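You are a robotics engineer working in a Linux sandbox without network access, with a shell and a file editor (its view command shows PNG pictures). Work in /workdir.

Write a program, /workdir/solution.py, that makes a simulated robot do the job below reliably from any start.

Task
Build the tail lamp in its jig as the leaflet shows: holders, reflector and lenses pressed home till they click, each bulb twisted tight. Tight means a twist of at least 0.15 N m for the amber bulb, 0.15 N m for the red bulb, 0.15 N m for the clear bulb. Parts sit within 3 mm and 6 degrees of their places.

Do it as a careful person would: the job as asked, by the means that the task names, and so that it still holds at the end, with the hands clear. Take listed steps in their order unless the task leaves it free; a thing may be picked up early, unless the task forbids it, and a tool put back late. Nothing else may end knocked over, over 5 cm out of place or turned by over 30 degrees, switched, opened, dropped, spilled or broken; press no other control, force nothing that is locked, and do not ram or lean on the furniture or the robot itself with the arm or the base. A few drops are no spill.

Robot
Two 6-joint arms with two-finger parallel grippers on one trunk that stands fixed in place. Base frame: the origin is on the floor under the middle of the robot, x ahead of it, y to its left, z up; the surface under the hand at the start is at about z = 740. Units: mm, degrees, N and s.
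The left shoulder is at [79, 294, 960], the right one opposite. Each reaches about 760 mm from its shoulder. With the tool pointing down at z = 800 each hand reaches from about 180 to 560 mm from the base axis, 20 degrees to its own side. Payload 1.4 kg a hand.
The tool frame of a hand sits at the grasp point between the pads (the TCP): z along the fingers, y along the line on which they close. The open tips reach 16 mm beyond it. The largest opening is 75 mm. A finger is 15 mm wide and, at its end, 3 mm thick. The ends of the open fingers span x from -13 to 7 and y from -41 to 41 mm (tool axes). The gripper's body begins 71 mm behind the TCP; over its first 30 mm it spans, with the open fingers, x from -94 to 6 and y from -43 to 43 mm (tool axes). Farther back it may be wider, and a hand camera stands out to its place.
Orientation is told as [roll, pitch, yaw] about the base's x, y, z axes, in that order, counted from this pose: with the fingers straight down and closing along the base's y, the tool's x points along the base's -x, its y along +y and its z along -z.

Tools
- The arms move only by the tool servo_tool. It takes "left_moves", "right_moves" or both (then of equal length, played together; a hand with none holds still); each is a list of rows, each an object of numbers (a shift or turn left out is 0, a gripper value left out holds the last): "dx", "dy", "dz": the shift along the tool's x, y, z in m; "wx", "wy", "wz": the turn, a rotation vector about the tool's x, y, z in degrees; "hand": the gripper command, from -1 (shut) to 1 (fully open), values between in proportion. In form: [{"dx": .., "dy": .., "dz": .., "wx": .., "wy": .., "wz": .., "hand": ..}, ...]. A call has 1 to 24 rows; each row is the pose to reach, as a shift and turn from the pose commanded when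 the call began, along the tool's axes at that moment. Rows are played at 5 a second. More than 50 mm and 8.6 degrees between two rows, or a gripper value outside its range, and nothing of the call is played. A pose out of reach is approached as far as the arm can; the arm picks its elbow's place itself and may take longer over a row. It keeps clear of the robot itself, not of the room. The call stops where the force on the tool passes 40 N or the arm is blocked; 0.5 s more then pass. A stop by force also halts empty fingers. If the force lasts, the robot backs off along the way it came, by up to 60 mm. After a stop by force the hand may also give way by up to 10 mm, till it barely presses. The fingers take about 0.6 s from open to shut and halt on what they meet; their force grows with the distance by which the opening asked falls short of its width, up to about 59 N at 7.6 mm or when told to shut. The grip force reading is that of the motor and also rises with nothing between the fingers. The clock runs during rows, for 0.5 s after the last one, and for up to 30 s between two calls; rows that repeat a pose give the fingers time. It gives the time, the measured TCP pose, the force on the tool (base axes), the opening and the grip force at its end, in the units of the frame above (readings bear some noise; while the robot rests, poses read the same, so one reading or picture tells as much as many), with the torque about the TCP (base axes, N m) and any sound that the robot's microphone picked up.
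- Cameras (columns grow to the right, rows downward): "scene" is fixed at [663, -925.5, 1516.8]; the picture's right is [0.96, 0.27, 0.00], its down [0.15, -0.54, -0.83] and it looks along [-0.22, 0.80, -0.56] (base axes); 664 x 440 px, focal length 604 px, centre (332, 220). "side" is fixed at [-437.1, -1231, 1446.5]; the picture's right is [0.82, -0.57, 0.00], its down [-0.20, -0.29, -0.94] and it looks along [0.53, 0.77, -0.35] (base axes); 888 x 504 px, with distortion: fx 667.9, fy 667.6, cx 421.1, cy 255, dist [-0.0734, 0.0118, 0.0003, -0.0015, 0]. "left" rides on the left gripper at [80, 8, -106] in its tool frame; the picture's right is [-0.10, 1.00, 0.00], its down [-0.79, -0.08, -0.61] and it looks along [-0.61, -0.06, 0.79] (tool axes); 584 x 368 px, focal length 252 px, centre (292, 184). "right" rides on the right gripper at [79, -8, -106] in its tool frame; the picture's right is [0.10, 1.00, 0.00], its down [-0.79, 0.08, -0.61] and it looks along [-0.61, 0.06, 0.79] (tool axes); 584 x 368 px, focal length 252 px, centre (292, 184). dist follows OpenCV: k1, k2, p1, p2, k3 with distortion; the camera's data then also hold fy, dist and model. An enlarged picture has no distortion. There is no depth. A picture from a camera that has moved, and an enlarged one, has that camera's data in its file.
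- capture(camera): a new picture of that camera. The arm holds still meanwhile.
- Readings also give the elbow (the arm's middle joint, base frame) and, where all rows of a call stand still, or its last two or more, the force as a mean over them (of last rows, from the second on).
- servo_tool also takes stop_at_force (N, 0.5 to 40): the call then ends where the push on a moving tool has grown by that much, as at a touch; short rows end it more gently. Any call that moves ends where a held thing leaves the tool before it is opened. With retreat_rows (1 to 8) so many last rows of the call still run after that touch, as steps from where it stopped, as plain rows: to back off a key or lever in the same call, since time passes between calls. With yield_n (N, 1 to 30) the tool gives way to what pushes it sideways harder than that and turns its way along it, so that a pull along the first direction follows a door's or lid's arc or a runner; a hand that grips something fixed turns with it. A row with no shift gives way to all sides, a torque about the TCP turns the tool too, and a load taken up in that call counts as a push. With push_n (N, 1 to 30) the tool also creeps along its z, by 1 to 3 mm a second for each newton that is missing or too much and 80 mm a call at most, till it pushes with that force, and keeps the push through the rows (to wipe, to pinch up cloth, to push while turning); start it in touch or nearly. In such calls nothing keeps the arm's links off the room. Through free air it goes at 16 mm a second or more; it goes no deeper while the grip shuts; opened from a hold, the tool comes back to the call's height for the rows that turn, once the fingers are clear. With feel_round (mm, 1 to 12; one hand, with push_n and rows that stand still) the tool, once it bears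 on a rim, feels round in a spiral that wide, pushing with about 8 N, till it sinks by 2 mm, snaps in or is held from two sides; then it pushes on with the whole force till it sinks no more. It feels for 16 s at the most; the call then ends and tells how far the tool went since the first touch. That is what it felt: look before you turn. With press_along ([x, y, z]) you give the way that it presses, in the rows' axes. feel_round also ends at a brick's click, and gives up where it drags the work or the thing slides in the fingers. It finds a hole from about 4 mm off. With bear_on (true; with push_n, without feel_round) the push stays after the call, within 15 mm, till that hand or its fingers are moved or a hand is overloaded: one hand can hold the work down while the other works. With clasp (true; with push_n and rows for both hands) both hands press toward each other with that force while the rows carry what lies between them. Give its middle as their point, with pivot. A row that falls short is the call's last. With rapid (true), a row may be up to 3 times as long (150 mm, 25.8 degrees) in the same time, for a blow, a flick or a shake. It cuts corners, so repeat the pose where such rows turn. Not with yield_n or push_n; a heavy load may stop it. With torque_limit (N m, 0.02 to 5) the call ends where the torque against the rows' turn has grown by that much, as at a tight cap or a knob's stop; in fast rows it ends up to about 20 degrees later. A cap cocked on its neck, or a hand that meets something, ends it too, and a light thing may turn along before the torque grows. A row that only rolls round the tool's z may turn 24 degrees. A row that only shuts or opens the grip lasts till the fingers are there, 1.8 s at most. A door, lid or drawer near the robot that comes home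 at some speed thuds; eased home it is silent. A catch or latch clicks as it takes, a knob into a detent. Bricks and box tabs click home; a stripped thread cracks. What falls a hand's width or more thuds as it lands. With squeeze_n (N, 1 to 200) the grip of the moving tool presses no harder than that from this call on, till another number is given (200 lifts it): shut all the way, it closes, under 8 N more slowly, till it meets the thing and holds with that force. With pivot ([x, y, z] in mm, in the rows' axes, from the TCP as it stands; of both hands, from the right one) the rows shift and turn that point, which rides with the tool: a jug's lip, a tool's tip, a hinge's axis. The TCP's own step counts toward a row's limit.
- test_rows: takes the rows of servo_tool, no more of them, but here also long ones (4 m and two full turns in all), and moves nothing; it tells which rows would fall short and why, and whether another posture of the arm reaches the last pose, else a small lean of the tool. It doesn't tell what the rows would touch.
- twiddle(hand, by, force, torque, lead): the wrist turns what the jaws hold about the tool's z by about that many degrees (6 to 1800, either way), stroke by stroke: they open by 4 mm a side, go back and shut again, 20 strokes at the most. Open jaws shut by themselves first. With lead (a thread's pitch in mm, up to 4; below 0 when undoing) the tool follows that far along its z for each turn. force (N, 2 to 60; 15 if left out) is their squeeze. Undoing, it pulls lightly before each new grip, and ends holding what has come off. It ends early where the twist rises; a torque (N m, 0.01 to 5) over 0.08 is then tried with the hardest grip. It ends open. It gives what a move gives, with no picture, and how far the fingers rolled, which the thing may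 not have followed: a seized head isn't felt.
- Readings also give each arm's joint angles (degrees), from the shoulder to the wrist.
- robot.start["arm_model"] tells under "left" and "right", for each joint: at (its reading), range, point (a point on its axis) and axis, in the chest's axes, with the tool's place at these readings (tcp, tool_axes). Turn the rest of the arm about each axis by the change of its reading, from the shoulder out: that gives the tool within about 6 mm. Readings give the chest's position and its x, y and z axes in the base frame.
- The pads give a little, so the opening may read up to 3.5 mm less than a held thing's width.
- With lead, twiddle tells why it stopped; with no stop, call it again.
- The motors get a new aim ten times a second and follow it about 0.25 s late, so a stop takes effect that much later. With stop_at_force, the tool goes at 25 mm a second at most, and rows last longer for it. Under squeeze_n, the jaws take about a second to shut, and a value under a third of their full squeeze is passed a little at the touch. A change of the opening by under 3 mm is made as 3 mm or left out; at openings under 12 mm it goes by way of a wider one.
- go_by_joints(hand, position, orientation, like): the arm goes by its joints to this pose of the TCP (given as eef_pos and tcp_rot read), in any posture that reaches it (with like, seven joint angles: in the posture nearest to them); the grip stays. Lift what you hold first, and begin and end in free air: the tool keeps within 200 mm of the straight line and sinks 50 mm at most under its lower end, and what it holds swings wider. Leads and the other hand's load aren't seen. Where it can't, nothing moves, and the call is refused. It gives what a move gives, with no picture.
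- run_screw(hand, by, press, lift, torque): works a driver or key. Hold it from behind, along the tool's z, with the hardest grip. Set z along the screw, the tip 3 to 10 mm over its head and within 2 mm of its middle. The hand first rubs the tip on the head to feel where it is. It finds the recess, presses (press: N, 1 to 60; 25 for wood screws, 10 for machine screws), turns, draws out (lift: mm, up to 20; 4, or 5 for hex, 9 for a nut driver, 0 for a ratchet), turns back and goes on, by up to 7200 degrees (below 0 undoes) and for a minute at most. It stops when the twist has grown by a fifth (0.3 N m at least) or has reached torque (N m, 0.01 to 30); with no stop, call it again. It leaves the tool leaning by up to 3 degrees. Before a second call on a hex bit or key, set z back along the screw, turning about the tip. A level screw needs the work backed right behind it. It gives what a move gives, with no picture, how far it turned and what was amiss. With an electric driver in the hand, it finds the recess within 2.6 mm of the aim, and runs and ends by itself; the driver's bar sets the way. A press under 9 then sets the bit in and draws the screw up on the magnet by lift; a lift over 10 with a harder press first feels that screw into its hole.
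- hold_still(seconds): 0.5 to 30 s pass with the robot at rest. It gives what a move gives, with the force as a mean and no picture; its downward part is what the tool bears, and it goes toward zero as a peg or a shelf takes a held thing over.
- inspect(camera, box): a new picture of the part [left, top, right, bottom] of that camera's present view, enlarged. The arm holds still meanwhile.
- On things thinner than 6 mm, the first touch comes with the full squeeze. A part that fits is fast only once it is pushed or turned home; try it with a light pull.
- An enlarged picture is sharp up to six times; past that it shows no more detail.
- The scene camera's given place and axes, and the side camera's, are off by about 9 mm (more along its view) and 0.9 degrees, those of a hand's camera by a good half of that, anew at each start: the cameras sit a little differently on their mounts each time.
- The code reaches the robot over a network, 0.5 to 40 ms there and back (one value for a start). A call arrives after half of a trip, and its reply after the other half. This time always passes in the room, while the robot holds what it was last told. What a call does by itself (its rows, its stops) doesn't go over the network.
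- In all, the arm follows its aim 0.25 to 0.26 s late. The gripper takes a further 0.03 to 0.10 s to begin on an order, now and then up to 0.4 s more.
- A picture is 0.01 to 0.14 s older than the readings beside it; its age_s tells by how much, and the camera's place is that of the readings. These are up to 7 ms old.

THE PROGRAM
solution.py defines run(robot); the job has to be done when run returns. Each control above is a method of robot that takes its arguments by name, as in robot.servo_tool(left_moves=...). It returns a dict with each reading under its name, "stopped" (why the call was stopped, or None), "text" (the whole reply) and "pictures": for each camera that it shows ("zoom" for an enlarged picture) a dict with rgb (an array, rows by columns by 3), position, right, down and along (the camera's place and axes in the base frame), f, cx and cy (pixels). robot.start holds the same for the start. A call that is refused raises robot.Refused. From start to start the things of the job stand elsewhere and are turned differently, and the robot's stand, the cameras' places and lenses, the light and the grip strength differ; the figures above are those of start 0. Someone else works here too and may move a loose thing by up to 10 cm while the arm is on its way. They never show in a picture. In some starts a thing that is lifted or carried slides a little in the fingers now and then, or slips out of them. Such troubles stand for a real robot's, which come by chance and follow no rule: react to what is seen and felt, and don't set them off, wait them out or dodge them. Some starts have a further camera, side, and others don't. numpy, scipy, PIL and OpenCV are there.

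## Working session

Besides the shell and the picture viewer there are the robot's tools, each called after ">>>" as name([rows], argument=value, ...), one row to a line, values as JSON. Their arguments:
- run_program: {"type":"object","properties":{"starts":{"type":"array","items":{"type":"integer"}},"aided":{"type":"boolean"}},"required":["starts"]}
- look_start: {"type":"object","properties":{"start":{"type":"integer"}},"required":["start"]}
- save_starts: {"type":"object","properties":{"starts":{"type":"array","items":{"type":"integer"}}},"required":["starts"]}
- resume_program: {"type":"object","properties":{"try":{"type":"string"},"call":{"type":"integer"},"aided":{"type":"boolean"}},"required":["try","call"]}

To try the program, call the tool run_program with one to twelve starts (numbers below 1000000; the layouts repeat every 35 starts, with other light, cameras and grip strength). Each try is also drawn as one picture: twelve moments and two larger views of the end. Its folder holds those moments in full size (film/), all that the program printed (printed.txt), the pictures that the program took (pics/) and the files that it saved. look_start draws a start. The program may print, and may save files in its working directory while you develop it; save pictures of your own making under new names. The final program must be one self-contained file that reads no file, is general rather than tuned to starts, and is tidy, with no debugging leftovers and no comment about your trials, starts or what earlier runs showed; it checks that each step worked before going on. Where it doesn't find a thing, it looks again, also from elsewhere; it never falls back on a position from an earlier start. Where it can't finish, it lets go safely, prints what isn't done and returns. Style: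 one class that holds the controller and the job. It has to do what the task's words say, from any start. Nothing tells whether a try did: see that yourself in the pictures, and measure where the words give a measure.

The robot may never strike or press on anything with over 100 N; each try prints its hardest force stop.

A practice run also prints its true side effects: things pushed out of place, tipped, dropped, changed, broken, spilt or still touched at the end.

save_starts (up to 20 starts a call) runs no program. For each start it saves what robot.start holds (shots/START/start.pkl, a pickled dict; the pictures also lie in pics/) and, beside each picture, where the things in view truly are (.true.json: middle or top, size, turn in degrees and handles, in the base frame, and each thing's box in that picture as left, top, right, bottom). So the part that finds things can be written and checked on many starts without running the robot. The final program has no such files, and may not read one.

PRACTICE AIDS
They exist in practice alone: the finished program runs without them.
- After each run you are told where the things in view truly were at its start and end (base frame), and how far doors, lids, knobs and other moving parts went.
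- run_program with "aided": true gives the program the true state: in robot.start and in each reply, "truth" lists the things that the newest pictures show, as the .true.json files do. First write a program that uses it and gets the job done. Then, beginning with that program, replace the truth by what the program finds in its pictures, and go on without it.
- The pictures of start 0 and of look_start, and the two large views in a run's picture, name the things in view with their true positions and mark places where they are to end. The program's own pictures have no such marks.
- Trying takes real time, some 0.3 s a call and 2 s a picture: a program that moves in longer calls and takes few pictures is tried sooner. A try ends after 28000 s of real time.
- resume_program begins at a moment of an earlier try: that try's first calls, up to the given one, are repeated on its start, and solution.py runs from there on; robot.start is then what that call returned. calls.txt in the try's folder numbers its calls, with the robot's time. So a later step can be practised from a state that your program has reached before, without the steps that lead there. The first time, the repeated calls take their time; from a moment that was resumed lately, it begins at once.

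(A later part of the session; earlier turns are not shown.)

>>> resume_program(try="051_start16", call=108, aided=true)

```text
start 16: the program ran to its end; ended at 303 s after 105 calls; force stops 0; side effects: none; picture: runs/052_start16/film.png
truly, at the start (base frame, mm): tail lamp housing middle [522.0, 464.0, 752.0], turned -81.0 degrees; green bulb holder middle [757.0, -39.0, 755.0], turned -127.0 degrees; blue bulb holder middle [548.0, 88.0, 763.0], turned 129.0 degrees; yellow bulb holder middle [432.0, 2.0, 755.0], turned -37.0 degrees; amber bulb middle [486.0, -131.0, 761.0], turned 97.0 degrees; red bulb middle [479.0, -214.0, 751.0], turned 138.0 degrees; clear bulb middle [557.0, -32.0, 751.0], turned -127.0 degrees; red reflector middle [577.0, -270.0, 747.0], turned -85.0 degrees; amber lens middle [621.0, 336.0, 768.0], turned 167.0 degrees; red lens middle [415.0, 365.0, 768.0], turned 70.0 degrees; clear lens middle [411.0, 499.0, 768.0], turned 128.0 degrees; orange lead middle [377.0, -405.0, 743.0]; orange plug middle [356.0, -503.0, 747.0], turned -180.0 degrees; orange plug middle [398.0, -503.0, 747.0], turned 180.0 degrees; white lead middle [465.0, -405.0, 743.0]; white plug middle [444.0, -503.0, 747.0], turned -180.0 degrees
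truly, at the end (base frame, mm): tail lamp housing middle [549.0, 150.0, 760.0], turned -90.0 degrees; green bulb holder middle [549.0, 236.0, 769.0], turned -158.0 degrees; blue bulb holder middle [370.0, 75.0, 755.0], turned -101.0 degrees; yellow bulb holder middle [432.0, 2.0, 755.0], turned -37.0 degrees; amber bulb middle [486.0, -131.0, 761.0], turned 98.0 degrees; red bulb middle [479.0, -214.0, 751.0], turned 138.0 degrees; clear bulb middle [557.0, -32.0, 751.0], turned -127.0 degrees; red reflector middle [577.0, -270.0, 747.0], turned -85.0 degrees; amber lens middle [621.0, 336.0, 768.0], turned 167.0 degrees; red lens middle [405.0, 165.0, 768.0], turned 106.0 degrees; clear lens middle [411.0, 499.0, 768.0], turned 128.0 degrees; orange lead middle [377.0, -405.0, 743.0]; orange plug middle [356.0, -503.0, 747.0], turned -180.0 degrees; white lead middle [465.0, -405.0, 743.0]; orange plug middle [398.0, -503.0, 747.0], turned 180.0 degrees; white plug middle [444.0, -503.0, 747.0], turned -180.0 degrees
Not done: blue holder, yellow holder, amber bulb, red bulb, clear bulb, reflector, amber lens, red lens, clear lens
```

```bash
cd /workdir; ls; ls dev; wc -l src/*; tail -60 runs/052_start16/log.txt | cut -c1-220
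```

```text
dev
pics
runs
shots
solution.py
src
src_bak1
src_bak2
src_bak3
src_bak4
src_bak5
src_bak6
src_bak7
src_bak8
start0
__pycache__
abscal.py
abscal2.py
build.py
bulbz.py
calres.py
casev.py
colstat.py
dbg16.py
dbg16b.py
devtools.py
ed.py
evalclose.py
evalfind.py
evalline.py
evalplan.py
evalwedge.py
fallback_041.py
fallback_049.py
final.sh
fingercal.py
fr.py
fr2.py
fr3.py
fr4.py
full.py
geo.py
harness.py
jigcal.py
jigs.pkl
job.py
kfit.py
kin.py
leafchk.py
lensset.py
list.py
log.txt
misses.py
mont.py
partcal.py
plan16.py
plan16b.py
presses.py
reach16.py
reach16b.py
recal.py
res.py
res.sh
shapefit.py
showcase.py
sm.sh
steps.py
truej.py
   514 src/10_geometry.py
   140 src/15_things.py
   196 src/20_arms.py
   241 src/30_sight.py
   108 src/40_room.py
   122 src/45_plan.py
   148 src/50_survey.py
   189 src/60_handling.py
   239 src/70_seating.py
   150 src/80_job.py
  2047 total
 plan green holder right lean-48 cost10.1 final=False skew0 to[346.4 -15.4 774.3]
  #166 t246 r5  at[670.8 -73.7 831.8] F[-0.2 -0.4  0.3] M0.03 w74.9 g0 
 refit green holder q0.87 found0.91 col0.95 n365 d[-0.6  2.5 -1. ] rot[0.2 0.3 0.2] #167 true[677.0, -67.0, 755.0] tilt0 mine[677.9 -68.5 751.5]
  #168 t248 r4 stop12 at[671.5 -69.8 799.9] F[-0.3  0.   1. ] M0.04 w37.1 g0 
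  #169 t250 r7 stop10 at[670.8 -70.8 770.1] F[-2.2 -0.5  0.4] M-0.01 w37.1 g0 
 lower left-0.5 None
  #170 t251 r1 sque50.0 at[671.7 -70.5 770.1] F[-3.7 -1.5  0.7] M0.06 w24.2 g54 
  #171 t252 r3  at[672.5 -69.3 827.6] F[ 0.3  0.7 -1.3] M0.04 w24.2 g54 
= pick green holder -> True #171 t252
  #173 t256 r20  at[345.1 -15.3 830.4] F[0.1 0.7 0. ] M0.03 w24.2 g54 
 refit green holder q0.91 found0.94 col0.96 n212 d[-0.9  0.6 -0. ] rot[ 0.3  0.6 -0. ] #174 true[351.0, -15.0, 812.0] tilt0 mine[351.3 -15.  812. ]
  #175 t259 r5 stop12 at[349.3 -17.8 790.1] F[ 0.7 -1.4  0.2] M0.02 w24.2 g54 
  #176 t260 r5 stop7 at[350.1 -16.8 772.8] F[-0.5 -1.1  1.6] M-0.02 w24.2 g54 
 lower left2.2 green holder
  #177 t261 r1 sque200 at[350.8 -16.3 772.9] F[0.6 0.5 1. ] M0.03 w36.3 g0 
  #178 t262 r2  at[351.9 -12.3 818.2] F[ 0.3 -0.3 -0.4] M0.02 w36.3 g0 
= set_down green holder -> None #178 t262
 plan green holder left lean0 cost0.0 final=True skew0 to[549.1 237.6 788.3]
  #180 t266 r12  at[ 268.8 -331.7  996.3] F[-0.6 -0.3 -1. ] M-0.03 w36.3 g0 
  #182 t270 l17  at[348.1  -3.9 854.4] F[-1.3  2.1 -0.5] M-0.02 w74.9 g0 
 accept green holder True q0.86 at[355.8 -16.8 756.5] tilt1 err[-1.2 -0.8  1.5] ttilt0 #183
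= locate green holder -> True #183 t270
 plan green holder left lean0 cost0.0 final=True skew0 to[549.1 237.6 788.3]
  #185 t272 l7  at[354.9 -15.9 835.9] F[-0.7  2.1  0.4] M0.0 w74.9 g0 
 refit green holder q0.90 found0.99 col0.91 n322 d[-2.5  0.2  0.5] rot[ 0.5  1.5 -1. ] #186 true[357.0, -16.0, 755.0] tilt0 mine[353.4 -16.5 757. ]
  #187 t274 l4 stop12 at[353.5 -14.8 808.6] F[ 0.4 -0.1  0.8] M0.03 w37.1 g0 
  #188 t276 l7 stop10 at[353.1 -14.2 778. ] F[-0.3  0.7 -0.4] M0.05 w37.1 g0 
 lower left1.0 None
  #189 t277 l1 sque50.0 at[352.5 -13.6 777.4] F[ 1.2 -1.8  3.9] M0.04 w24.2 g54 
  #190 t278 l3  at[355.4 -14.7 835.3] F[ 0.3 -0.4  0.1] M0.01 w24.2 g54 
= pick green holder -> True #190 t278
  #192 t282 l14  at[547.6 239.7 830.3] F[-0.4  0.3  0.3] M0.01 w24.2 g54 
 refit green holder q0.74 found0.84 col0.88 n231 d[-0.4  2.1  1.5] rot[-0.3  0.2 -0. ] #193 true[547.0, 237.0, 811.0] tilt1 mine[547.  239.  811.5]
 refit jig q0.52 found0.89 col0.59 n620 d[-1.1  1.1  1.1] rot[-0.  -0.9 -0.2] #193 
 lineup green holder est[-1.   1.6 43.4] tilt0 err[0.2 1.6 0.7] ttilt1 #193
  #194 t283 l2 stop12 at[549.4 237.8 826.5] F[-1.3  0.4 -0.1] M0.01 w24.2 g54 
  #195 t285 l3 stop12 at[551.4 237.3 804.9] F[0.3 0.4 0.5] M0.02 w24.2 g54 
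 refit green holder q0.76 found0.91 col0.84 n232 d[-0.5  2.1  1.5] rot[-0.2  0.3 -0. ] #196 true[551.0, 235.0, 786.0] tilt0 mine[550.6 236.3 785.7]
 refit jig q0.58 found0.92 col0.63 n510 d[-1.7  0.3  0.8] rot[ 0.  -1.1 -0.2] #196 
 lineup green holder est[ 3.3 -0.1 18.6] tilt1 err[0.6 1.9 0.9] ttilt0 #196
  #197 t286 l2 stop12 at[547.4 238.8 800.2] F[ 3.1 -0.2  0.4] M0.02 w24.2 g54 
  #198 t288 l4 stop10 at[549.1 239.7 793.7] F[-0.1  0.1  2.7] M0.02 w24.2 g54 stopped in row 4 (left hand): FORCE
  #199 t289 l3 stop10 at[548.8 237.9 791.3] F[-3.6  1.2 10.7] M-0.09 w24.2 g54 
 lower left5.5 green holder
  #200 t290 l2  at[548.  237.8 791.9] F[1.7 0.1 9.3] M0.01 w24.2 g54 
  #201 t291 l2  at[548.  238.3 790.7] F[-2.1  0.9 11.2] M-0.01 w24.2 g54 
  #202 t292 l2  at[547.7 238.6 785.5] F[-0.2  0.5 15.8] M0.04 w24.2 g54 heard: snap
  #203 t293 l2  at[549.1 239.7 788.1] F[ 2.5 -0.6  6.7] M0.05 w24.2 g54 
  #204 t294 l2  at[549.  238.6 789.9] F[ 1.4 -0.3 -1.7] M0.04 w24.2 g54 
  #205 t294 l1 sque200 at[548.5 238.7 790.1] F[ 1.3 -0.4 -1.7] M-0.04 w30.0 g0 
  #206 t295 l2  at[550.5 236.7 831.2] F[ 0.4  0.1 -0.9] M-0.01 w30.0 g0 
= insert green holder -> True #206 t295
  #208 t299 l14  at[509.3 163.4 858. ] F[ 2.7  0.7 -0.5] M0.0 w74.9 g0 
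 refit jig q0.39 found0.99 col0.39 n584 d[ 0.4 -0.4  0.9] rot[ 0.1 -0.2  0.1] #209 
 refit housing q0.63 found0.75 col0.84 n796 d[-0.9 -0.   1.2] rot[-0.5  0.6  0.3] #209 true[549.0, 150.0, 760.0] tilt0 mine[548.9 149.1 761.6]
= sight_seated housing -> [-0.1 -1.   1.2 -0.5  0.6  0.3] #209 t299
= check_housing  -> True #209 t299
= install green holder -> True #209 t299
  #211 t302 l11  at[263.3 332.  997.5] F[0.6 0.8 0.7] M0.02 w74.9 g0 
  #213 t303 r2  at[ 263.8 -329.8  997.6] F[-0.5  0.9 -0.1] M-0.02 w36.3 g0 
```

```bash
cd /workdir; head -50 runs/052_start16/log.txt | cut -c1-220; cat src/80_job.py
```

```text
= left_standing green holder -> False #108 t149
 plan green holder right lean0 cost999.0 final=True skew0 to[549.1 237.6 788.3]
  #110 t154 l10  at[266.9 329.5 996.4] F[0.5 0.1 0.4] M0.04 w74.5 g0 
  #112 t157 r14  at[ 568.7 -118.8  933.6] F[-3.  -1.1 -0.2] M0.04 w74.9 g0 
 accept green holder True q0.87 at[760.3 -41.4 753.7] tilt0 err[ 3.3 -2.4 -1.3] ttilt0 #113
= locate green holder -> True #113 t157
 plan green holder right lean0 cost999.0 final=True skew0 to[549.1 237.6 788.3]
 plan red lens left lean0 cost37.8 final=False skew0 to[396.9 179.2 786. ]
 plan red lens left lean0 cost37.8 final=False skew0 to[396.9 179.2 786. ]
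  #115 t163 r12  at[ 266.8 -326.3  994.7] F[0.6 0.  0.6] M-0.02 w74.9 g0 
  #117 t166 l12  at[438.6 371.4 832.4] F[-1.6 -0.1 -0.2] M-0.01 w74.5 g0 
 wayup q0.93 z[ 0. -0.  1.] -> q0.93 z[ 0. -0.  1.] rings0.58
 accept red lens True q0.93 at[413.4 369.  765.9] tilt1 err[-1.6  4.  -2.1] ttilt0 #118
= locate red lens -> True #118 t166
 plan red lens left lean0 cost37.8 final=False skew0 to[396.9 179.2 786. ]
  #120 t169 l7  at[410.9 369.2 844.6] F[ 1.6  0.3 -0.3] M0.0 w74.5 g0 
 refit red lens q0.98 found0.99 col0.99 n294 d[ 2.  -1.6  1.3] rot[-0.1 -0.5 -0.5] #121 true[415.0, 365.0, 768.0] tilt0 mine[415.4 367.4 767.2]
  #122 t171 l4 stop12 at[414.6 368.  815.6] F[ 0.3 -0.6  1.5] M0.01 w66.7 g0 
  #123 t173 l7 stop10 at[413.7 367.5 786.6] F[-0.6 -0.2  0.7] M-0.01 w66.7 g0 
 lower left2.0 None
  #124 t174 l1 sque50.0 at[413.7 367.4 786.4] F[2.8 0.9 7.1] M0.03 w55.4 g54 
  #125 t176 l3  at[415.2 367.2 844.4] F[-1.5 -0.3 -1.3] M0.01 w55.0 g54 
= pick red lens -> True #125 t176
  #127 t179 l13  at[396.6 177.1 846.6] F[0.  0.3 0. ] M-0.02 w55.0 g54 
 refit red lens q0.75 found0.96 col0.79 n200 d[-0.9 -0.8  0.4] rot[-0.7  0.1  0. ] #128 true[398.0, 176.0, 828.0] tilt0 mine[396.8 176.7 827.3]
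  #129 t182 l5 stop12 at[397.3 181.7 800.8] F[-1.4  0.1  0. ] M0.01 w55.0 g54 
  #130 t183 l5 stop7 at[397.4 182.9 786.7] F[-0.9  0.5  5.4] M0.02 w55.0 g54 
 lower left3.1 red lens
  #131 t184 l2  at[397.5 182.5 788.2] F[ 0.9  0.1 -1.3] M0.0 w55.0 g54 
  #132 t185 l1 sque200 at[396.9 181.4 788.6] F[ 0.7  0.3 -1.6] M0.05 w67.1 g0 
  #133 t186 l2  at[399.7 179.9 832.1] F[-0.3 -0.4 -2. ] M0.0 w67.1 g0 
= set_down red lens -> None #133 t186
 plan red lens right lean-64 cost32.5 final=True skew0 to[733.2 -51.3 798.2]
  #135 t188 l8  at[267.9 330.  997. ] F[0.9 0.4 0.5] M0.0 w67.1 g0 
  #137 t193 r21  at[379.5 135.4 851. ] F[-1.9 -2.5  0.9] M-0.04 w74.9 g0 
 wayup q0.99 z[ 0. -0.  1.] -> q0.99 z[ 0. -0.  1.] rings0.53
 accept red lens True q0.99 at[397.7 182.7 769.1] tilt2 err[-0.3  2.7  1.1] ttilt0 #138
= locate red lens -> True #138 t193
 plan red lens right lean-64 cost32.7 final=True skew0 to[733.2 -51.3 798.2]
  #140 t198 r19  at[373.5 175.6 852.7] F[0.6 0.3 0.8] M-0.01 w74.9 g0 
 refit red lens q0.51 found0.86 col0.59 n224 d[ 3.2 -2.4 -0.6] rot[-0.6 -0.5 -0.3] #141 true[398.0, 180.0, 768.0] tilt0 mine[400.8 180.3 768.4]
  #142 t200 r4 stop12 at[374.9 173.7 822.2] F[-0.6 -0.9  1.1] M0.02 w67.1 g0 
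  #143 t202 r7 stop10 at[375.8 173.8 791. ] F[-1.8 -1.8  1.1] M-0.03 w67.1 g0 
 lower left0.3 None
  #144 t204 r1 sque50.0 at[376.  173.9 791.1] F[-0.1 -0.7  0.1] M-0.01 w55.4 g53 
  #145 t205 r3  at[376.6 174.1 851.5] F[-0.3  1.1 -0.7] M0.02 w55.4 g54 
= pick red lens -> True #145 t205
  #147 t210 r24  at[731.9 -52.6 847.8] F[-4.2 -1.3  0.2] M-0.03 w55.4 g54 
  #148 t212 r8  at[734.  -52.3 847. ] F[-3.4 -1.7  0.6] M-0.03 w55.4 g54 
  #149 t214 r2 stop12 at[734.  -51.9 836.1] F[0.6 0.2 0.1] M-0.04 w55.4 g54 

    # ------------------------------------------------------------ the job

    def fetch(self, thing):
        """Gets a thing into a grasp that can seat it and gives that move.  A thing in the way only goes aside."""
        aside = thing.aside
        for _ in range(10):
            if not self.holder_of(thing):
                if aside and not thing.aside or not self.locate(thing):
                    break
                move = self.plan(thing)
                if move.cost > HOPELESS and thing.kind not in ("housing", "lens"):
                    self.draw_near(thing)
                if move.cost > HOPELESS or not self.pick(thing, move):
                    continue
            else:
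                move = self.plan(thing)
            if move.final:
                return move
            self.set_down(thing, move)
        return None

    def draw_near(self, thing):
        """Brings a small thing that lies out of reach nearer: a lens is put over it and drawn back."""
        spot = np.r_[middle_of(thing)[:2], BENCH_Z + 7]
        out = min((spot - self.shoulder[hand] for hand in SIDE), key=norm)
        radial = np.degrees(np.arctan2(out[1], out[0]))
        lenses = [t for t in self.loose() if t.kind == "lens" and t.T is not None]
        if norm(out[:2]) < FAR or not lenses:
            return
        lens = min(lenses, key=lambda t: min(norm(middle_of(t) - self.shoulder[hand]) for hand in SIDE))
        lens.errand = shift(*spot) @ turn(2, radial) @ shift(x=-2)
        try:
            move = self.plan(lens).cost < AWKWARD and self.fetch(lens)
        finally:
            lens.errand = None
        if move and self.travel(move.hand, shift(z=HOVER - 10) @ move.release, rest=2):
            hand, relief = move.hand, self.relief(thing)
            self.steer(hand, shift(z=HOLDER_TOP + 8) @ move.release, 3)
            if self.lower(hand, move.release, 7) < 8:
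                pulls = [np.linspace(0, -by, 5)[:, None] * about(2, radial + aside)[:, 0]
                         for by in (90, 60) for aside in (0, 20, -20, 40, -40)]
                pull = max(pulls, key=lambda pull: min(self.path_room(hand, pose(pull) @ move.release, relief).min(), 2))
                self.play(hand, pose(pull) @ move.release, None, 1, 6, stop_at_force=15)
                thing.T = shift(*pull[-1]) @ thing.T
            self.rise(hand, HOVER)
        self.lay_down()

    def on_jig(self, thing):
        corners = apply(inv(self.jig.T) @ thing.T, thing.corners)
        return (np.abs(corners[:, :2]) < self.jig.corners.max(0)[:2]).all(1).any()

    def clear_jig(self):
        """Moves aside what lies on the jig.  Tells whether it is then bare."""
        for _ in range(12):
            there = [t for t in self.loose() if t.T is not None and t.kind != "housing" and self.on_jig(t)]
            if not there:
                return True
            thing = max(there, key=lambda t: apply(t.T, t.corners)[:, 2].max())
            thing.aside = True
            self.fetch(thing)
        return False

    def install(self, thing):
        """Fetches, seats and fastens one part, and sees that it sits."""
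        if not thing.snapped and not self.left_standing(thing):
            move = (thing is not self.housing or self.clear_jig()) and self.fetch(thing)
            if not move or not self.insert(thing, move):
                return False
        if thing is self.housing:
            return self.check_housing()
        straight = self.apart(thing, thing.T, self.seat(thing))[1] < 7
        if thing.kind == "bulb":
            thing.home = (straight or self.reseat(thing)) and self.tighten(thing)
        else:
            if straight and not thing.snapped:
                self.push_home(thing)
            thing.home = thing.snapped or self.reseat(thing) and thing.snapped
        if thing.home:
            thing.T = None
            self.reshape_lamp()
            self.check_housing()
        return thing.home

    def reshape_lamp(self):
        """Makes the parts that are home a part of the housing's shape."""
        parts = [t for t in self.things.values() if t.home and t is not self.housing]
        places = [shift(z=-THREAD * (t.kind == "bulb")) @ self.place_in_housing(t) for t in parts]
        self.housing.shape = join(housing_shape(), *(moved(t.shape, T) for t, T in zip(parts, places)))

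    def secure(self):
        """After a catch was heard to let go, presses all parts home again but the holders under lenses."""
        self.popped = False
        for thing in [t for t in self.things.values() if t.snapped and t.home]:
            over = [t for t in self.things.values() if t.home and t is not thing and t is not self.housing
                    and norm(between(self.seat(t), self.seat(thing))[:2]) < 1]
            if thing.kind == "holder" and len(over) > 1 or self.push_home(thing) or self.push_home(thing):
                continue
            if thing.kind != "holder" or not over:
                thing.T, thing.home, thing.snapped = self.seat(thing), False, False
                self.reshape_lamp()

    def lay_down(self, at_all_costs=False):
        """Puts what is still held on the bench, if it can be laid down properly or has to go."""
        for hand in SIDE:
            for _ in range(4):
                thing = self.held[hand]
                if thing:
                    thing.aside = True
                    move = self.plan(thing)
                    if move.cost < AWKWARD or at_all_costs:
                        self.set_down(thing, move)
                    thing.aside = False

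    def attempt(self, action, *arguments):
        """Runs a step.  One that the robot refuses, or that can't be worked out from the pictures, has failed."""
        try:
            return action(*arguments)
        except (self.robot.Refused, ValueError, IndexError) as trouble:
            print(f"{action.__name__} failed: {trouble}")
            for hand in SIDE:
                self.take_stock(hand, slack=True)
            return False

    def build(self, parts):
        """Installs the parts in their order; a part that fails is tried anew a few times."""
        while not all(thing.home for thing in parts):
            thing = next(thing for thing in parts if not thing.home)
            thing.tries, thing.moves = thing.tries + 1, 0
            if thing.tries > 7:
                return
            if not self.attempt(self.install, thing):
                self.attempt(self.lay_down)
                if self.housing.home:
                    self.attempt(self.check_housing)
                if thing.tries > 1:
                    thing.rests = thing.all_rests
            for _ in range(3):
                if self.popped:
                    self.attempt(self.secure)

    def run(self):
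        parts = sorted((t for t in self.things.values() if t.kind in FITS), key=lambda t: list(FITS).index(t.kind))
        if self.attempt(self.survey) or self.attempt(self.survey):
            self.build(parts)
        self.attempt(self.lay_down, True)
        for hand in SIDE:
            self.attempt(self.travel, hand, self.parking(hand))
        undone = [thing.name for thing in parts if not thing.home]
        print("Not done: " + ", ".join(undone) if undone else "The tail lamp is built.")
```

```bash
cd /workdir; cat src/60_handling.py; cat dev/full.py; cat dev/final.sh; cat dev/sm.sh
```

```text
    # ------------------------------------------------------------ handling

    def steer(self, hand, goal, within, opening=None):
        """Moves the tool to a pose near by, and again if it rests too far from it.  Tells whether the way was free."""
        before, stops = self.force(hand), 0
        for _ in range(4):
            stopped = self.play(hand, [goal], opening, 1, 14, stop_at_force=12)
            miss, stops = between(self.tool(hand), goal), stops + bool(stopped)
            if stops > 1 or norm(self.force(hand)) > norm(before) + 8:
                return False
            if norm(miss[:3]) < within and norm(miss[3:]) < within:
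                break
            self.take_stock(hand, bool(stopped))
        return True

    def lower(self, hand, goal, force=10):
        """Goes straight down to a pose, or till something is met twice.  Gives the height that is left."""
        heights = []
        while len(heights) < 4 and self.play(hand, [goal], None, 1, 5, stop_at_force=force):
            heights.append(self.height(hand))
            if len(heights) > 1 and heights[-2] - heights[-1] < 2.5:
                break
        return self.height(hand) - goal[2, 3]

    def rise(self, hand, by, opening=None, stride=25):
        return self.play(hand, [shift(z=by) @ self.aim(hand)], opening, 0, stride)

    def jaws(self, hand, opening, squeeze=200):
        self.play(hand, [], opening, 1, squeeze_n=squeeze)

    def take(self, thing, move):
        """Comes down on a thing from right over it and grips it.  Tells whether the hand then holds it."""
        hand, grasp = move.hand, thing.T @ inv(move.grip)
        opening = min(move.grasp.width + 2 * JAW_GAP + abs(move.skew), FULL_OPEN)
        free = self.steer(hand, shift(z=30) @ grasp, 2.5, opening) and self.lower(hand, grasp) < 5
        if free:
            if norm(between(self.tool(hand), grasp)[:3]) > 2.5 and self.force(hand)[2] < 5:
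                self.take_stock(hand)
                self.steer(hand, grasp, 2.5)
            self.jaws(hand, 0, SQUEEZE)
        if not free or not -6 < self.width(hand) - move.grasp.width < 3:
            self.jaws(hand, opening)
            self.rise(hand, HOVER)
            self.failed.append(grasp)
            return False
        grip = inv(self.tool(hand)) @ thing.T
        thing.grip = thing.anchor = shift(y=-apply(grip, move.grasp.point)[1]) @ grip
        thing.width, thing.grasp, thing.balked, self.held[hand] = self.width(hand), move.grasp, 0, thing
        return True

    def pick(self, thing, move):
        """Picks up a thing that has just been located, if it is still there."""
        hand, expected, point = move.hand, thing.T, thing.grasps[0].point
        if not self.travel(hand, shift(z=HOVER) @ askew(thing, point, move.skew) @ inv(move.grip), FULL_OPEN, 2):
            return False
        view = self.picture(hand, self.surroundings(thing, 22))
        fit = self.refit(view, thing, expected, self.spread(thing, expected, 2.5, 1.5, 2 if thing.leans else .7, 2))
        if (not fit or fit.quality < .45 * min(thing.quality, .6)
                or self.apart(thing, fit.T, expected)[0] > (8 if fit.quality < .6 else 15)):
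            return False
        thing.T = self.untwisted(thing, fit.T, expected)
        thing.T = askew(thing, point, move.skew)
        if not self.take(thing, move):
            return False
        self.rise(hand, HOVER)
        return self.still_holds(hand)

    @staticmethod
    def untwisted(thing, T, like):
        """The pose T with such turns about its z as don't show, so as to be most like another."""
        D = inv(T) @ like
        spin = np.degrees(np.arctan2(D[1, 0] - D[0, 1], D[0, 0] + D[1, 1]))
        return T @ turn(2, round(spin * thing.symmetry / 360) * 360 / thing.symmetry if thing.symmetry else spin)

    def refit(self, view, thing, T, cov, starts=3):
        """Fits a thing that is expected at T with a covariance, by the edges that nothing hides."""
        points, eye, held = apply(T, thing.shape.edges[:, :3]), view.T[:3, 3], self.held[view.hand]
        others = [(t, t.T) for t in self.known(thing, *getattr(thing, "members", ()))
                  if t.kind not in ("jig", "board", "leaflet")
                  and norm(middle_of(t) - apply(T, thing.middle)) < t.radius + thing.radius + 50]
        if held and held is not thing:
            others.append((held, view.T @ inv(self.mount[view.hand]) @ held.grip))
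        shows, covers = np.ones(len(points), bool), view.mask.copy()
        for other, place in others:
            bears = other.kind == "housing" and other is not held
            shows &= ~hidden(apply(inv(place), eye), apply(inv(place), points), other.shape.solids, .4 if bears else -1.5)
            if not bears:
                covers |= covered(view, place, other.corners)
        shape = Record(edges=thing.shape.edges[shows], solids=thing.shape.solids)
        fits = list(filter(None, (fit_edges(view, shape, T, cov, 2 * sharpness(view), view.mask, start)
                                  for start in likely_poses(view, shape, T, cov, view.mask, starts))))
        for fit in fits:
            fit.colour = self.agreement(view, thing, fit.T, covers)[0]
            fit.quality = fit.colour * fit.found
        return max(fits, key=lambda fit: fit.merit + fit.colour, default=None)

    def still_holds(self, hand):
        """Whether the jaws are still round the thing; if not, notes where it was lost."""
        thing = self.held[hand]
        if thing and self.width(hand) < thing.width - 8:
            thing.T, self.held[hand] = self.tool(hand) @ thing.grip, None
            thing.T[2, 3], thing.rests = BENCH_Z + 10, thing.all_rests
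        return self.held[hand] is not None

    def fit_grip(self, view, grip, deviations, starts=1):
        """Fits the held thing near a grip, from which it may deviate about the pads' middle."""
        thing, tool = self.held[view.hand], view.T @ inv(self.mount[view.hand])
        J = carried(inv(grip) @ shift(*PAD))
        fit = self.refit(view, thing, tool @ grip, J @ np.diag(np.square(deviations)) @ J.T, starts)
        if not fit:
            return Record(grip=grip, found=0, score=0)
        fit.grip = inv(tool) @ self.untwisted(thing, fit.T, tool @ grip)
        swung = norm(between(thing.anchor, fit.grip)[3:])
        fit.score = max(fit.hits.sum() - .6 * (~fit.hits).sum(), 0) * (.5 + fit.colour) * (1 - swung / 150)
        return fit

    def check_grip(self, view):
        """Sees how the held thing sits between the fingers: about as it was gripped, or else slid down or swung.

        That it has moved so must show against a second background too."""
        hand, thing = view.hand, self.held[view.hand]
        free, swing = (5, .7) if thing.kind == "bulb" else (1.2, 2)
        little, much = (1.2, .6, 1.2, free / 3, swing, free / 3), (3, .6, 3, free, 5, free)
        firm = self.fit_grip(view, thing.anchor, little, 3)
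        thing.grip = firm.grip
        if firm.found > .85:
            return
        down = -self.tool(hand)[2, :3] * (1, 0, 1)
        changes = [(0, 0, 0, 0, y, 0) for y in range(-48, 49, 12)]
        changes += [(*down * slide, 0, y, 0) for slide in (7, 14, 21) for y in (-12, 0, 12)]
        changes += [(0, 0, 0, x, y, 0) for x in (-14, 14) for y in (-14, 0, 14) if thing.kind == "bulb"]
        loose = max((self.fit_grip(view, shift(*PAD) @ step(d) @ shift(*-PAD) @ thing.anchor, much) for d in changes),
                    key=lambda fit: fit.score)
        if loose.found > .65 and loose.score > 1.2 * firm.score:
            here = self.aim(hand)
            self.play(hand, [shift(z=30) @ here], None, 2)
            view = self.picture(hand, apply(self.tool(hand) @ loose.grip, thing.corners), 2.2)
            firm, loose = self.fit_grip(view, thing.anchor, little, 3), self.fit_grip(view, loose.grip, little, 2)
            if loose.found > .65 and loose.score > 1.12 * firm.score:
                thing.grip = thing.anchor = loose.grip
                thing.grasp = min(thing.grasps, key=lambda grasp: norm(between(grasp.poses, inv(thing.grip)), axis=1).min())
            else:
                self.steer(hand, here, 3)

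    def upright(self, hand, place):
        """The tool's pose, as near to the present one as may be, that brings the held thing to a place."""
        thing = self.held[hand]
        return self.untwisted(thing, place, self.aim(hand) @ thing.grip) @ inv(thing.grip)

    def let_go(self, hand, gap=JAW_GAP):
        """Opens the jaws by a gap a side and draws the hand off."""
        thing = self.held[hand]
        thing.T, self.held[hand] = self.tool(hand) @ thing.grip, None
        self.jaws(hand, min(thing.width + 2 * gap + 1, FULL_OPEN))
        self.rise(hand, HOVER - 15)

    def set_down(self, thing, move):
        """Puts the held thing on the bench; keeps it if it has swung or something seems to stand there."""
        hand, place = move.hand, move.release @ move.grip
        if not self.travel(hand, shift(z=HOVER) @ move.release, rest=2) or not self.still_holds(hand):
            return
        self.check_grip(self.picture(hand, apply(self.tool(hand) @ thing.grip, thing.corners), 1.6))
        goal = self.upright(hand, place)
        if angle_between(goal[:3, 2], move.release[:3, 2]) > 14:
            if thing.balked < 2:
                thing.balked += 1
                return
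            goal = shift(z=BENCH_Z - apply(move.release @ thing.grip, thing.corners)[:, 2].min()) @ move.release
        self.steer(hand, shift(z=14) @ goal, 4)
        if self.lower(hand, shift(z=-3) @ goal, 7) > 10 and not thing.balked:
            thing.balked += 1
            self.taken.append(np.r_[apply(place, thing.middle)[:2], BENCH_Z])
            self.rise(hand, HOVER)
        elif self.still_holds(hand):
            self.ease(hand)
            self.let_go(hand)
            thing.aside, thing.moves = False, thing.moves + 1

    def bear(self, hand, T, load):
        """Bears down with a load at the height that the tool has got to."""
        return self.play(hand, [shift(z=self.height(hand) - FLEX * load - T[2, 3]) @ T], None, 1, load=load)

    def ease(self, hand):
        """Takes the load off the hand, so that it stays where it is when the jaws open."""
        start = self.aim(hand)
        for load in (0, -3, -6):
            if self.force(hand)[2] > 4:
                self.bear(hand, start, load)
import sys
sys.path.insert(0,'/workdir/dev')
from harness import *
def run(robot):
    Dev(robot).run()
#!/bin/bash
cd /workdir; python3 dev/build.py; { cat dev/job.py; printf '\n\ndef run(robot):\n    TailLampJob(robot).run()\n'; } > solution.py
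#!/bin/bash
# trouble summary of runs
for d in /workdir/runs/$1*; do echo "== $(basename $d) $(tail -n1 $d/printed.txt | cut -c1-80)"; python3 - $d <<'PY'
import sys,re
L=open(sys.argv[1]+'/log.txt').read().splitlines(); n=0; out=[]
for l in L:
    if l.startswith(' lineup'): n+=1
    if l.startswith('= insert'):
        if n>2: out.append(f"{l[2:].split(' ->')[0]} x{n}")
        n=0
    m=re.search(r'cost([\d.]+)',l)
    if l.startswith('= ') and re.search('-> False',l) and 'left_standing' not in l or 'SLID' in l or 'lineup None' in l or 'sight_seated' in l and 'None' in l: out.append(re.sub(r' t\d+$','',l.strip('= ')).replace(' -> False','!').replace(' -> None','!'))
    elif l.startswith(' plan') and float(m[1])>25: out.append(' '.join(l.split()[:6]))
    elif "pop" in l: out.append("POP "+l.split()[0])
    elif l.startswith("= feel_in") or l.startswith("= push_home"): out.append(l[2:].split(" t")[0].replace(" ->",""))
    elif 'thud' in l: out.append('THUD '+l.split()[0])
    elif re.search('passed 40|blocked|left the tool|slip',l): out.append('STOP '+l.split()[0])
    elif 'Traceback' in l or 'Error' in l: out.append(l[:100])
o=[]
for x in out:
    if not o or o[-1]!=x: o.append(x)
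print('; '.join(o[:28]),'...' if len(o)>28 else '')
PY
done
```

```bash
cd /workdir; sed -n 50,75p runs/052_start16/log.txt | cut -c1-200; cat src/45_plan.py
```

```text
  #149 t214 r2 stop12 at[734.  -51.9 836.1] F[0.6 0.2 0.1] M-0.04 w55.4 g54 
  #150 t216 r9 stop7 at[733.6 -50.6 796.6] F[-4.4 -1.1  0. ] M0.0 w55.4 g54 
 lower left-1.6 red lens
  #151 t222 r24 stop15 at[648.8 -82.5 795.7] F[ 1.5  1.2 -1.1] M0.02 w55.4 g54 
  #152 t222 r2 stop15 at[648.8 -82.5 795.8] F[ 2.1  0.6 -2.1] M-0.02 w55.4 g54 
  #153 t224 r3  at[650.6 -81.2 856.3] F[ 0.4 -0.6 -1.1] M-0.01 w55.4 g54 
 plan red lens right lean-64 cost17.5 final=False skew0 to[372.4 172.7 791.2]
  #155 t228 r17  at[371.5 172.7 849.6] F[-1.1 -1.9  0.9] M0.01 w55.4 g53 
 refit red lens q0.16 found0.32 col0.49 n142 d[-1.9 -1.  -0.9] rot[ 0.9 -0.1 -0.1] #156 true[392.0, 180.0, 827.0] tilt1 mine[389.8 196.6 826.5]
  #157 t231 r5 stop12 at[382.4 156.  807. ] F[-0.6 -1.1  0.1] M-0.03 w55.4 g54 
  #158 t232 r5 stop7 at[382.5 157.2 790.9] F[-1.  -0.6  1.5] M0.02 w55.4 g54 
 lower left2.2 red lens
  #159 t233 r1 sque200 at[382.3 158.9 790.6] F[0.4 0.7 1.1] M0.01 w67.1 g0 
  #160 t234 r2  at[382.1 159.3 835.9] F[ 0.4  0.3 -0.7] M0.03 w67.1 g0 
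= set_down red lens -> None #160 t234
= draw_near green holder -> None #160 t234
 plan green holder right lean-48 cost10.4 final=False skew0 to[346.4 -15.4 774.3]
  #162 t241 r24  at[631.3 -90.  838.3] F[-3.  -1.6 -0.3] M-0.06 w74.9 g0 
  #163 t243 r4  at[631.4 -90.1 838.3] F[-3.9 -2.   0.4] M-0.01 w74.9 g0 
 accept green holder True q0.84 at[678.5 -71.  752.5] tilt0 err[ 1.5 -4.  -2.5] ttilt0 #164
= locate green holder -> True #164 t243
 plan green holder right lean-48 cost10.1 final=False skew0 to[346.4 -15.4 774.3]
  #166 t246 r5  at[670.8 -73.7 831.8] F[-0.2 -0.4  0.3] M0.03 w74.9 g0 
 refit green holder q0.87 found0.91 col0.95 n365 d[-0.6  2.5 -1. ] rot[0.2 0.3 0.2] #167 true[677.0, -67.0, 755.0] tilt0 mine[677.9 -68.5 751.5]
  #168 t248 r4 stop12 at[671.5 -69.8 799.9] F[-0.3  0.   1. ] M0.04 w37.1 g0 
  #169 t250 r7 stop10 at[670.8 -70.8 770.1] F[-2.2 -0.5  0.4] M-0.01 w37.1 g0 

    # ------------------------------------------------------------ planning

    def tool_costs(self, hand, T, width, relief):
        """How awkward it is to come down to the tool poses T with the jaws round so wide a thing."""
        cost = np.full(T.shape[:-2], 999.)
        fit = (T[..., 2, 2] < -.42) & (np.abs(T[..., 2, 1]) < .3)
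        margin = np.minimum(self.margin(hand, T[fit]), self.margin(hand, shift(z=HOVER) @ T[fit]))
        fit[fit] = margin > -1
        T, margin, opening = T[fit], margin[margin > -1], min(width + 2 * JAW_GAP, FULL_OPEN)
        if len(T):
            points = hand_points(opening)
            fingers, body = apply(T, points[points[:, 2] > -30]), apply(T, points[points[:, 2] < -30])
            cost[fit] = (2 * ramp(margin, 16, 4) + 20 * ramp(margin, 4, -1)
                         + (angle_between(T[:, :3, 2], (0, 0, -1)) / 30) ** 2 + 15 * np.abs(T[:, 2, 1])
                         + sum(weight * ramp(self.above(relief[by], fingers), 1, -4)
                               for by, weight in ((0, 25), (2, 6), (4, 2), (8, 1)))
                         + 25 * ramp(self.above(relief[4], body), 6, -4)
                         + 6 * ramp(self.body_room(hand, T, opening, relief), 14, -20)
                         + sum(3 * (norm(T[:, :2, 3] - F[:2, 3], axis=1) < 25) * ramp(norm(T[:, :3, :3] - F[:3, :3], axis=(1, 2)), 1.2, 0)
                               for F in self.failed))
        return cost

    def grasp_costs(self, thing, places, relief):
        """For each place of a thing and each pair of hand and grasp, the least cost and its tool pose."""
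        costs, poses = [], []
        for hand in SIDE:
            for grasp in thing.grasps:
                T = places[:, None] @ grasp.poses
                cost = self.tool_costs(hand, T, grasp.width, relief) + grasp.cost
                costs.append(cost.min(1))
                poses.append(T[np.arange(len(T)), cost.argmin(1)])
        return np.stack(costs, 1), np.stack(poses, 1)

    def free_places(self, thing, relief):
        """Resting poses of a thing on the open bench, each well apart from the other things."""
        nearest = max(250, self.jig.T[0, 3] + BENCH_Y[0] + 45)
        x, y = np.meshgrid(np.arange(nearest, 621, 15.), self.jig.T[1, 3] + np.arange(-330, 331, 15.))
        spots = np.c_[x.ravel(), y.ravel(), np.full(x.size, BENCH_Z)]
        bench = chart(apply(self.jig.T, [(x, y, 0) for x in BENCH_X for y in BENCH_Y]))
        clear = cv2.distanceTransform(bench * (relief[0] < BENCH_Z + 1), cv2.DIST_L2, 5) * CELL
        for spot in self.taken:
            spots = spots[norm(spots - spot, axis=1) > 45]
        turns = np.concatenate([turn(2, np.arange(0, 360 / thing.symmetry if thing.symmetry else 1, 15)
                                     if rest[2, 2] > .9 else np.arange(0, 360, 20)) @ rest for rest in thing.rests[:3]])
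        places = pose(spots)[:, None] @ turns
        room = under(clear, apply(places, thing.shape.edges[::len(thing.shape.edges) // 60, :3])).min(-1)
        merit = np.minimum(room.max(1), 60) - norm(spots[:, :2] - (400, 0), axis=1) / 15
        chosen = []
        while len(chosen) < 9 and merit.max() > -15:
            k = merit.argmax()
            chosen.append(places[k][room[k] > min(22, room[k].max() - 4)])
            merit[norm(spots - spots[k], axis=1) < 75] = -99
        return np.concatenate(chosen)

    def plan(self, thing):
        """The next move of a thing on the easiest way to its seat; a thing in the way goes aside.

        A thing that is hard to take may be taken askew, which the closing jaws put right, and set down nearer."""
        relief, ways = self.relief(thing), [(hand, grasp) for hand in SIDE for grasp in thing.grasps]
        skews = FITS[thing.kind].skew * np.array([0, -.5, .5, -1, 1])
        sunk = self.support(thing, middle_of(thing)) - apply(thing.T, thing.corners)[:, 2].min()
        lies = shift(z=np.clip(sunk, 0, 4)) @ askew(thing, thing.grasps[0].point, skews)
        takes, tools = self.grasp_costs(thing, lies, relief)
        takes += np.where(skews, 6 + np.abs(skews) / 4, 0)[:, None]
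        if self.holder_of(thing):
            takes[:] = [0 if self.held[hand] is thing and grasp is thing.grasp else 999 for hand, grasp in ways]
        seat = self.seat(thing)
        (seating,), (seat_tools,) = self.grasp_costs(thing, seat[None], self.relief(*self.loose()) if thing.aside else relief)
        seating += [grasp.seating * (thing.errand is None) for _, grasp in ways]
        best, lie = (takes[0] + seating).argmin(), 0
        cost, place, release = (takes[0] + seating)[best] + 999 * thing.aside, seat, seat_tools[best]
        regrasp = REGRASP * max(thing.moves, 1)
        if cost > regrasp + 3:
            places = self.free_places(thing, relief)
            there, poses = self.grasp_costs(thing, places, relief)
            onward = seating
            for _ in range(3):
                by_bench = there + regrasp + (there + onward).min(1)[:, None]
                onward = np.minimum(seating, by_bench.min(0))
            total = takes.min(0) + by_bench
            k, way = np.unravel_index(total.argmin(), total.shape)
            if total[k, way] < cost:
                best, lie, cost, place, release = way, takes[:, way].argmin(), total[k, way], places[k], poses[k, way]
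        hand, grasp = ways[best]
        if cost > AWKWARD and self.holder_of(thing):
            return self.anyhow(thing, places[:, :3, 3])
        if cost > HOPELESS:
            hand = min(SIDE, key=lambda hand: norm(middle_of(thing) - self.shoulder[hand]))
        grip = inv(grasp.poses[0]) if self.holder_of(thing) else inv(tools[lie, best]) @ lies[lie]
        return Record(hand=hand, grasp=grasp, grip=grip, skew=skews[lie], release=release, cost=cost, final=place is seat)

    def anyhow(self, thing, spots):
        """The move that puts a held thing on the bench as it hangs, where no resting pose can be reached."""
        hand = self.holder_of(thing)
        T = (pose(spots)[:, None] @ pose(axes=about(2, np.arange(-90, 91, 30)) @ DOWN)).reshape(-1, 4, 4)
        T[:, 2, 3] += BENCH_Z - apply(T @ thing.grip, thing.corners)[..., 2].min(1)
        release = T[self.tool_costs(hand, T, thing.width, self.relief()).argmin()]
        return Record(hand=hand, grasp=thing.grasp, grip=thing.grip, release=release, cost=AWKWARD, final=False)

    def holder_of(self, thing):
        """The hand that holds a thing, if any."""
        return next((hand for hand in SIDE if self.held[hand] is thing), None)

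    def loose(self):
        return [t for t in self.things.values() if t.grasps and not t.home]

    @staticmethod
    def place_in_housing(part):
        if part.kind == "reflector":
            return shift(REFLECTOR_X, 0, DECK)
        colours = HOLDER_COLOURS if part.kind == "holder" else LAMP_COLOURS
        height = {"holder": DECK - FLANGE, "bulb": DECK - FLANGE + HOLDER_TOP - BORE, "lens": DECK}[part.kind]
        return shift(SOCKET_X[colours.index(part.name.split()[0])], 0, height)

    def seat(self, thing):
        """Where a thing is to end, or to go first on an errand."""
        if thing.errand is not None:
            return thing.errand
        if thing is self.housing:
            return self.jig.T.copy()
        return (self.housing.T if self.housing.home else self.jig.T) @ self.place_in_housing(thing)
```

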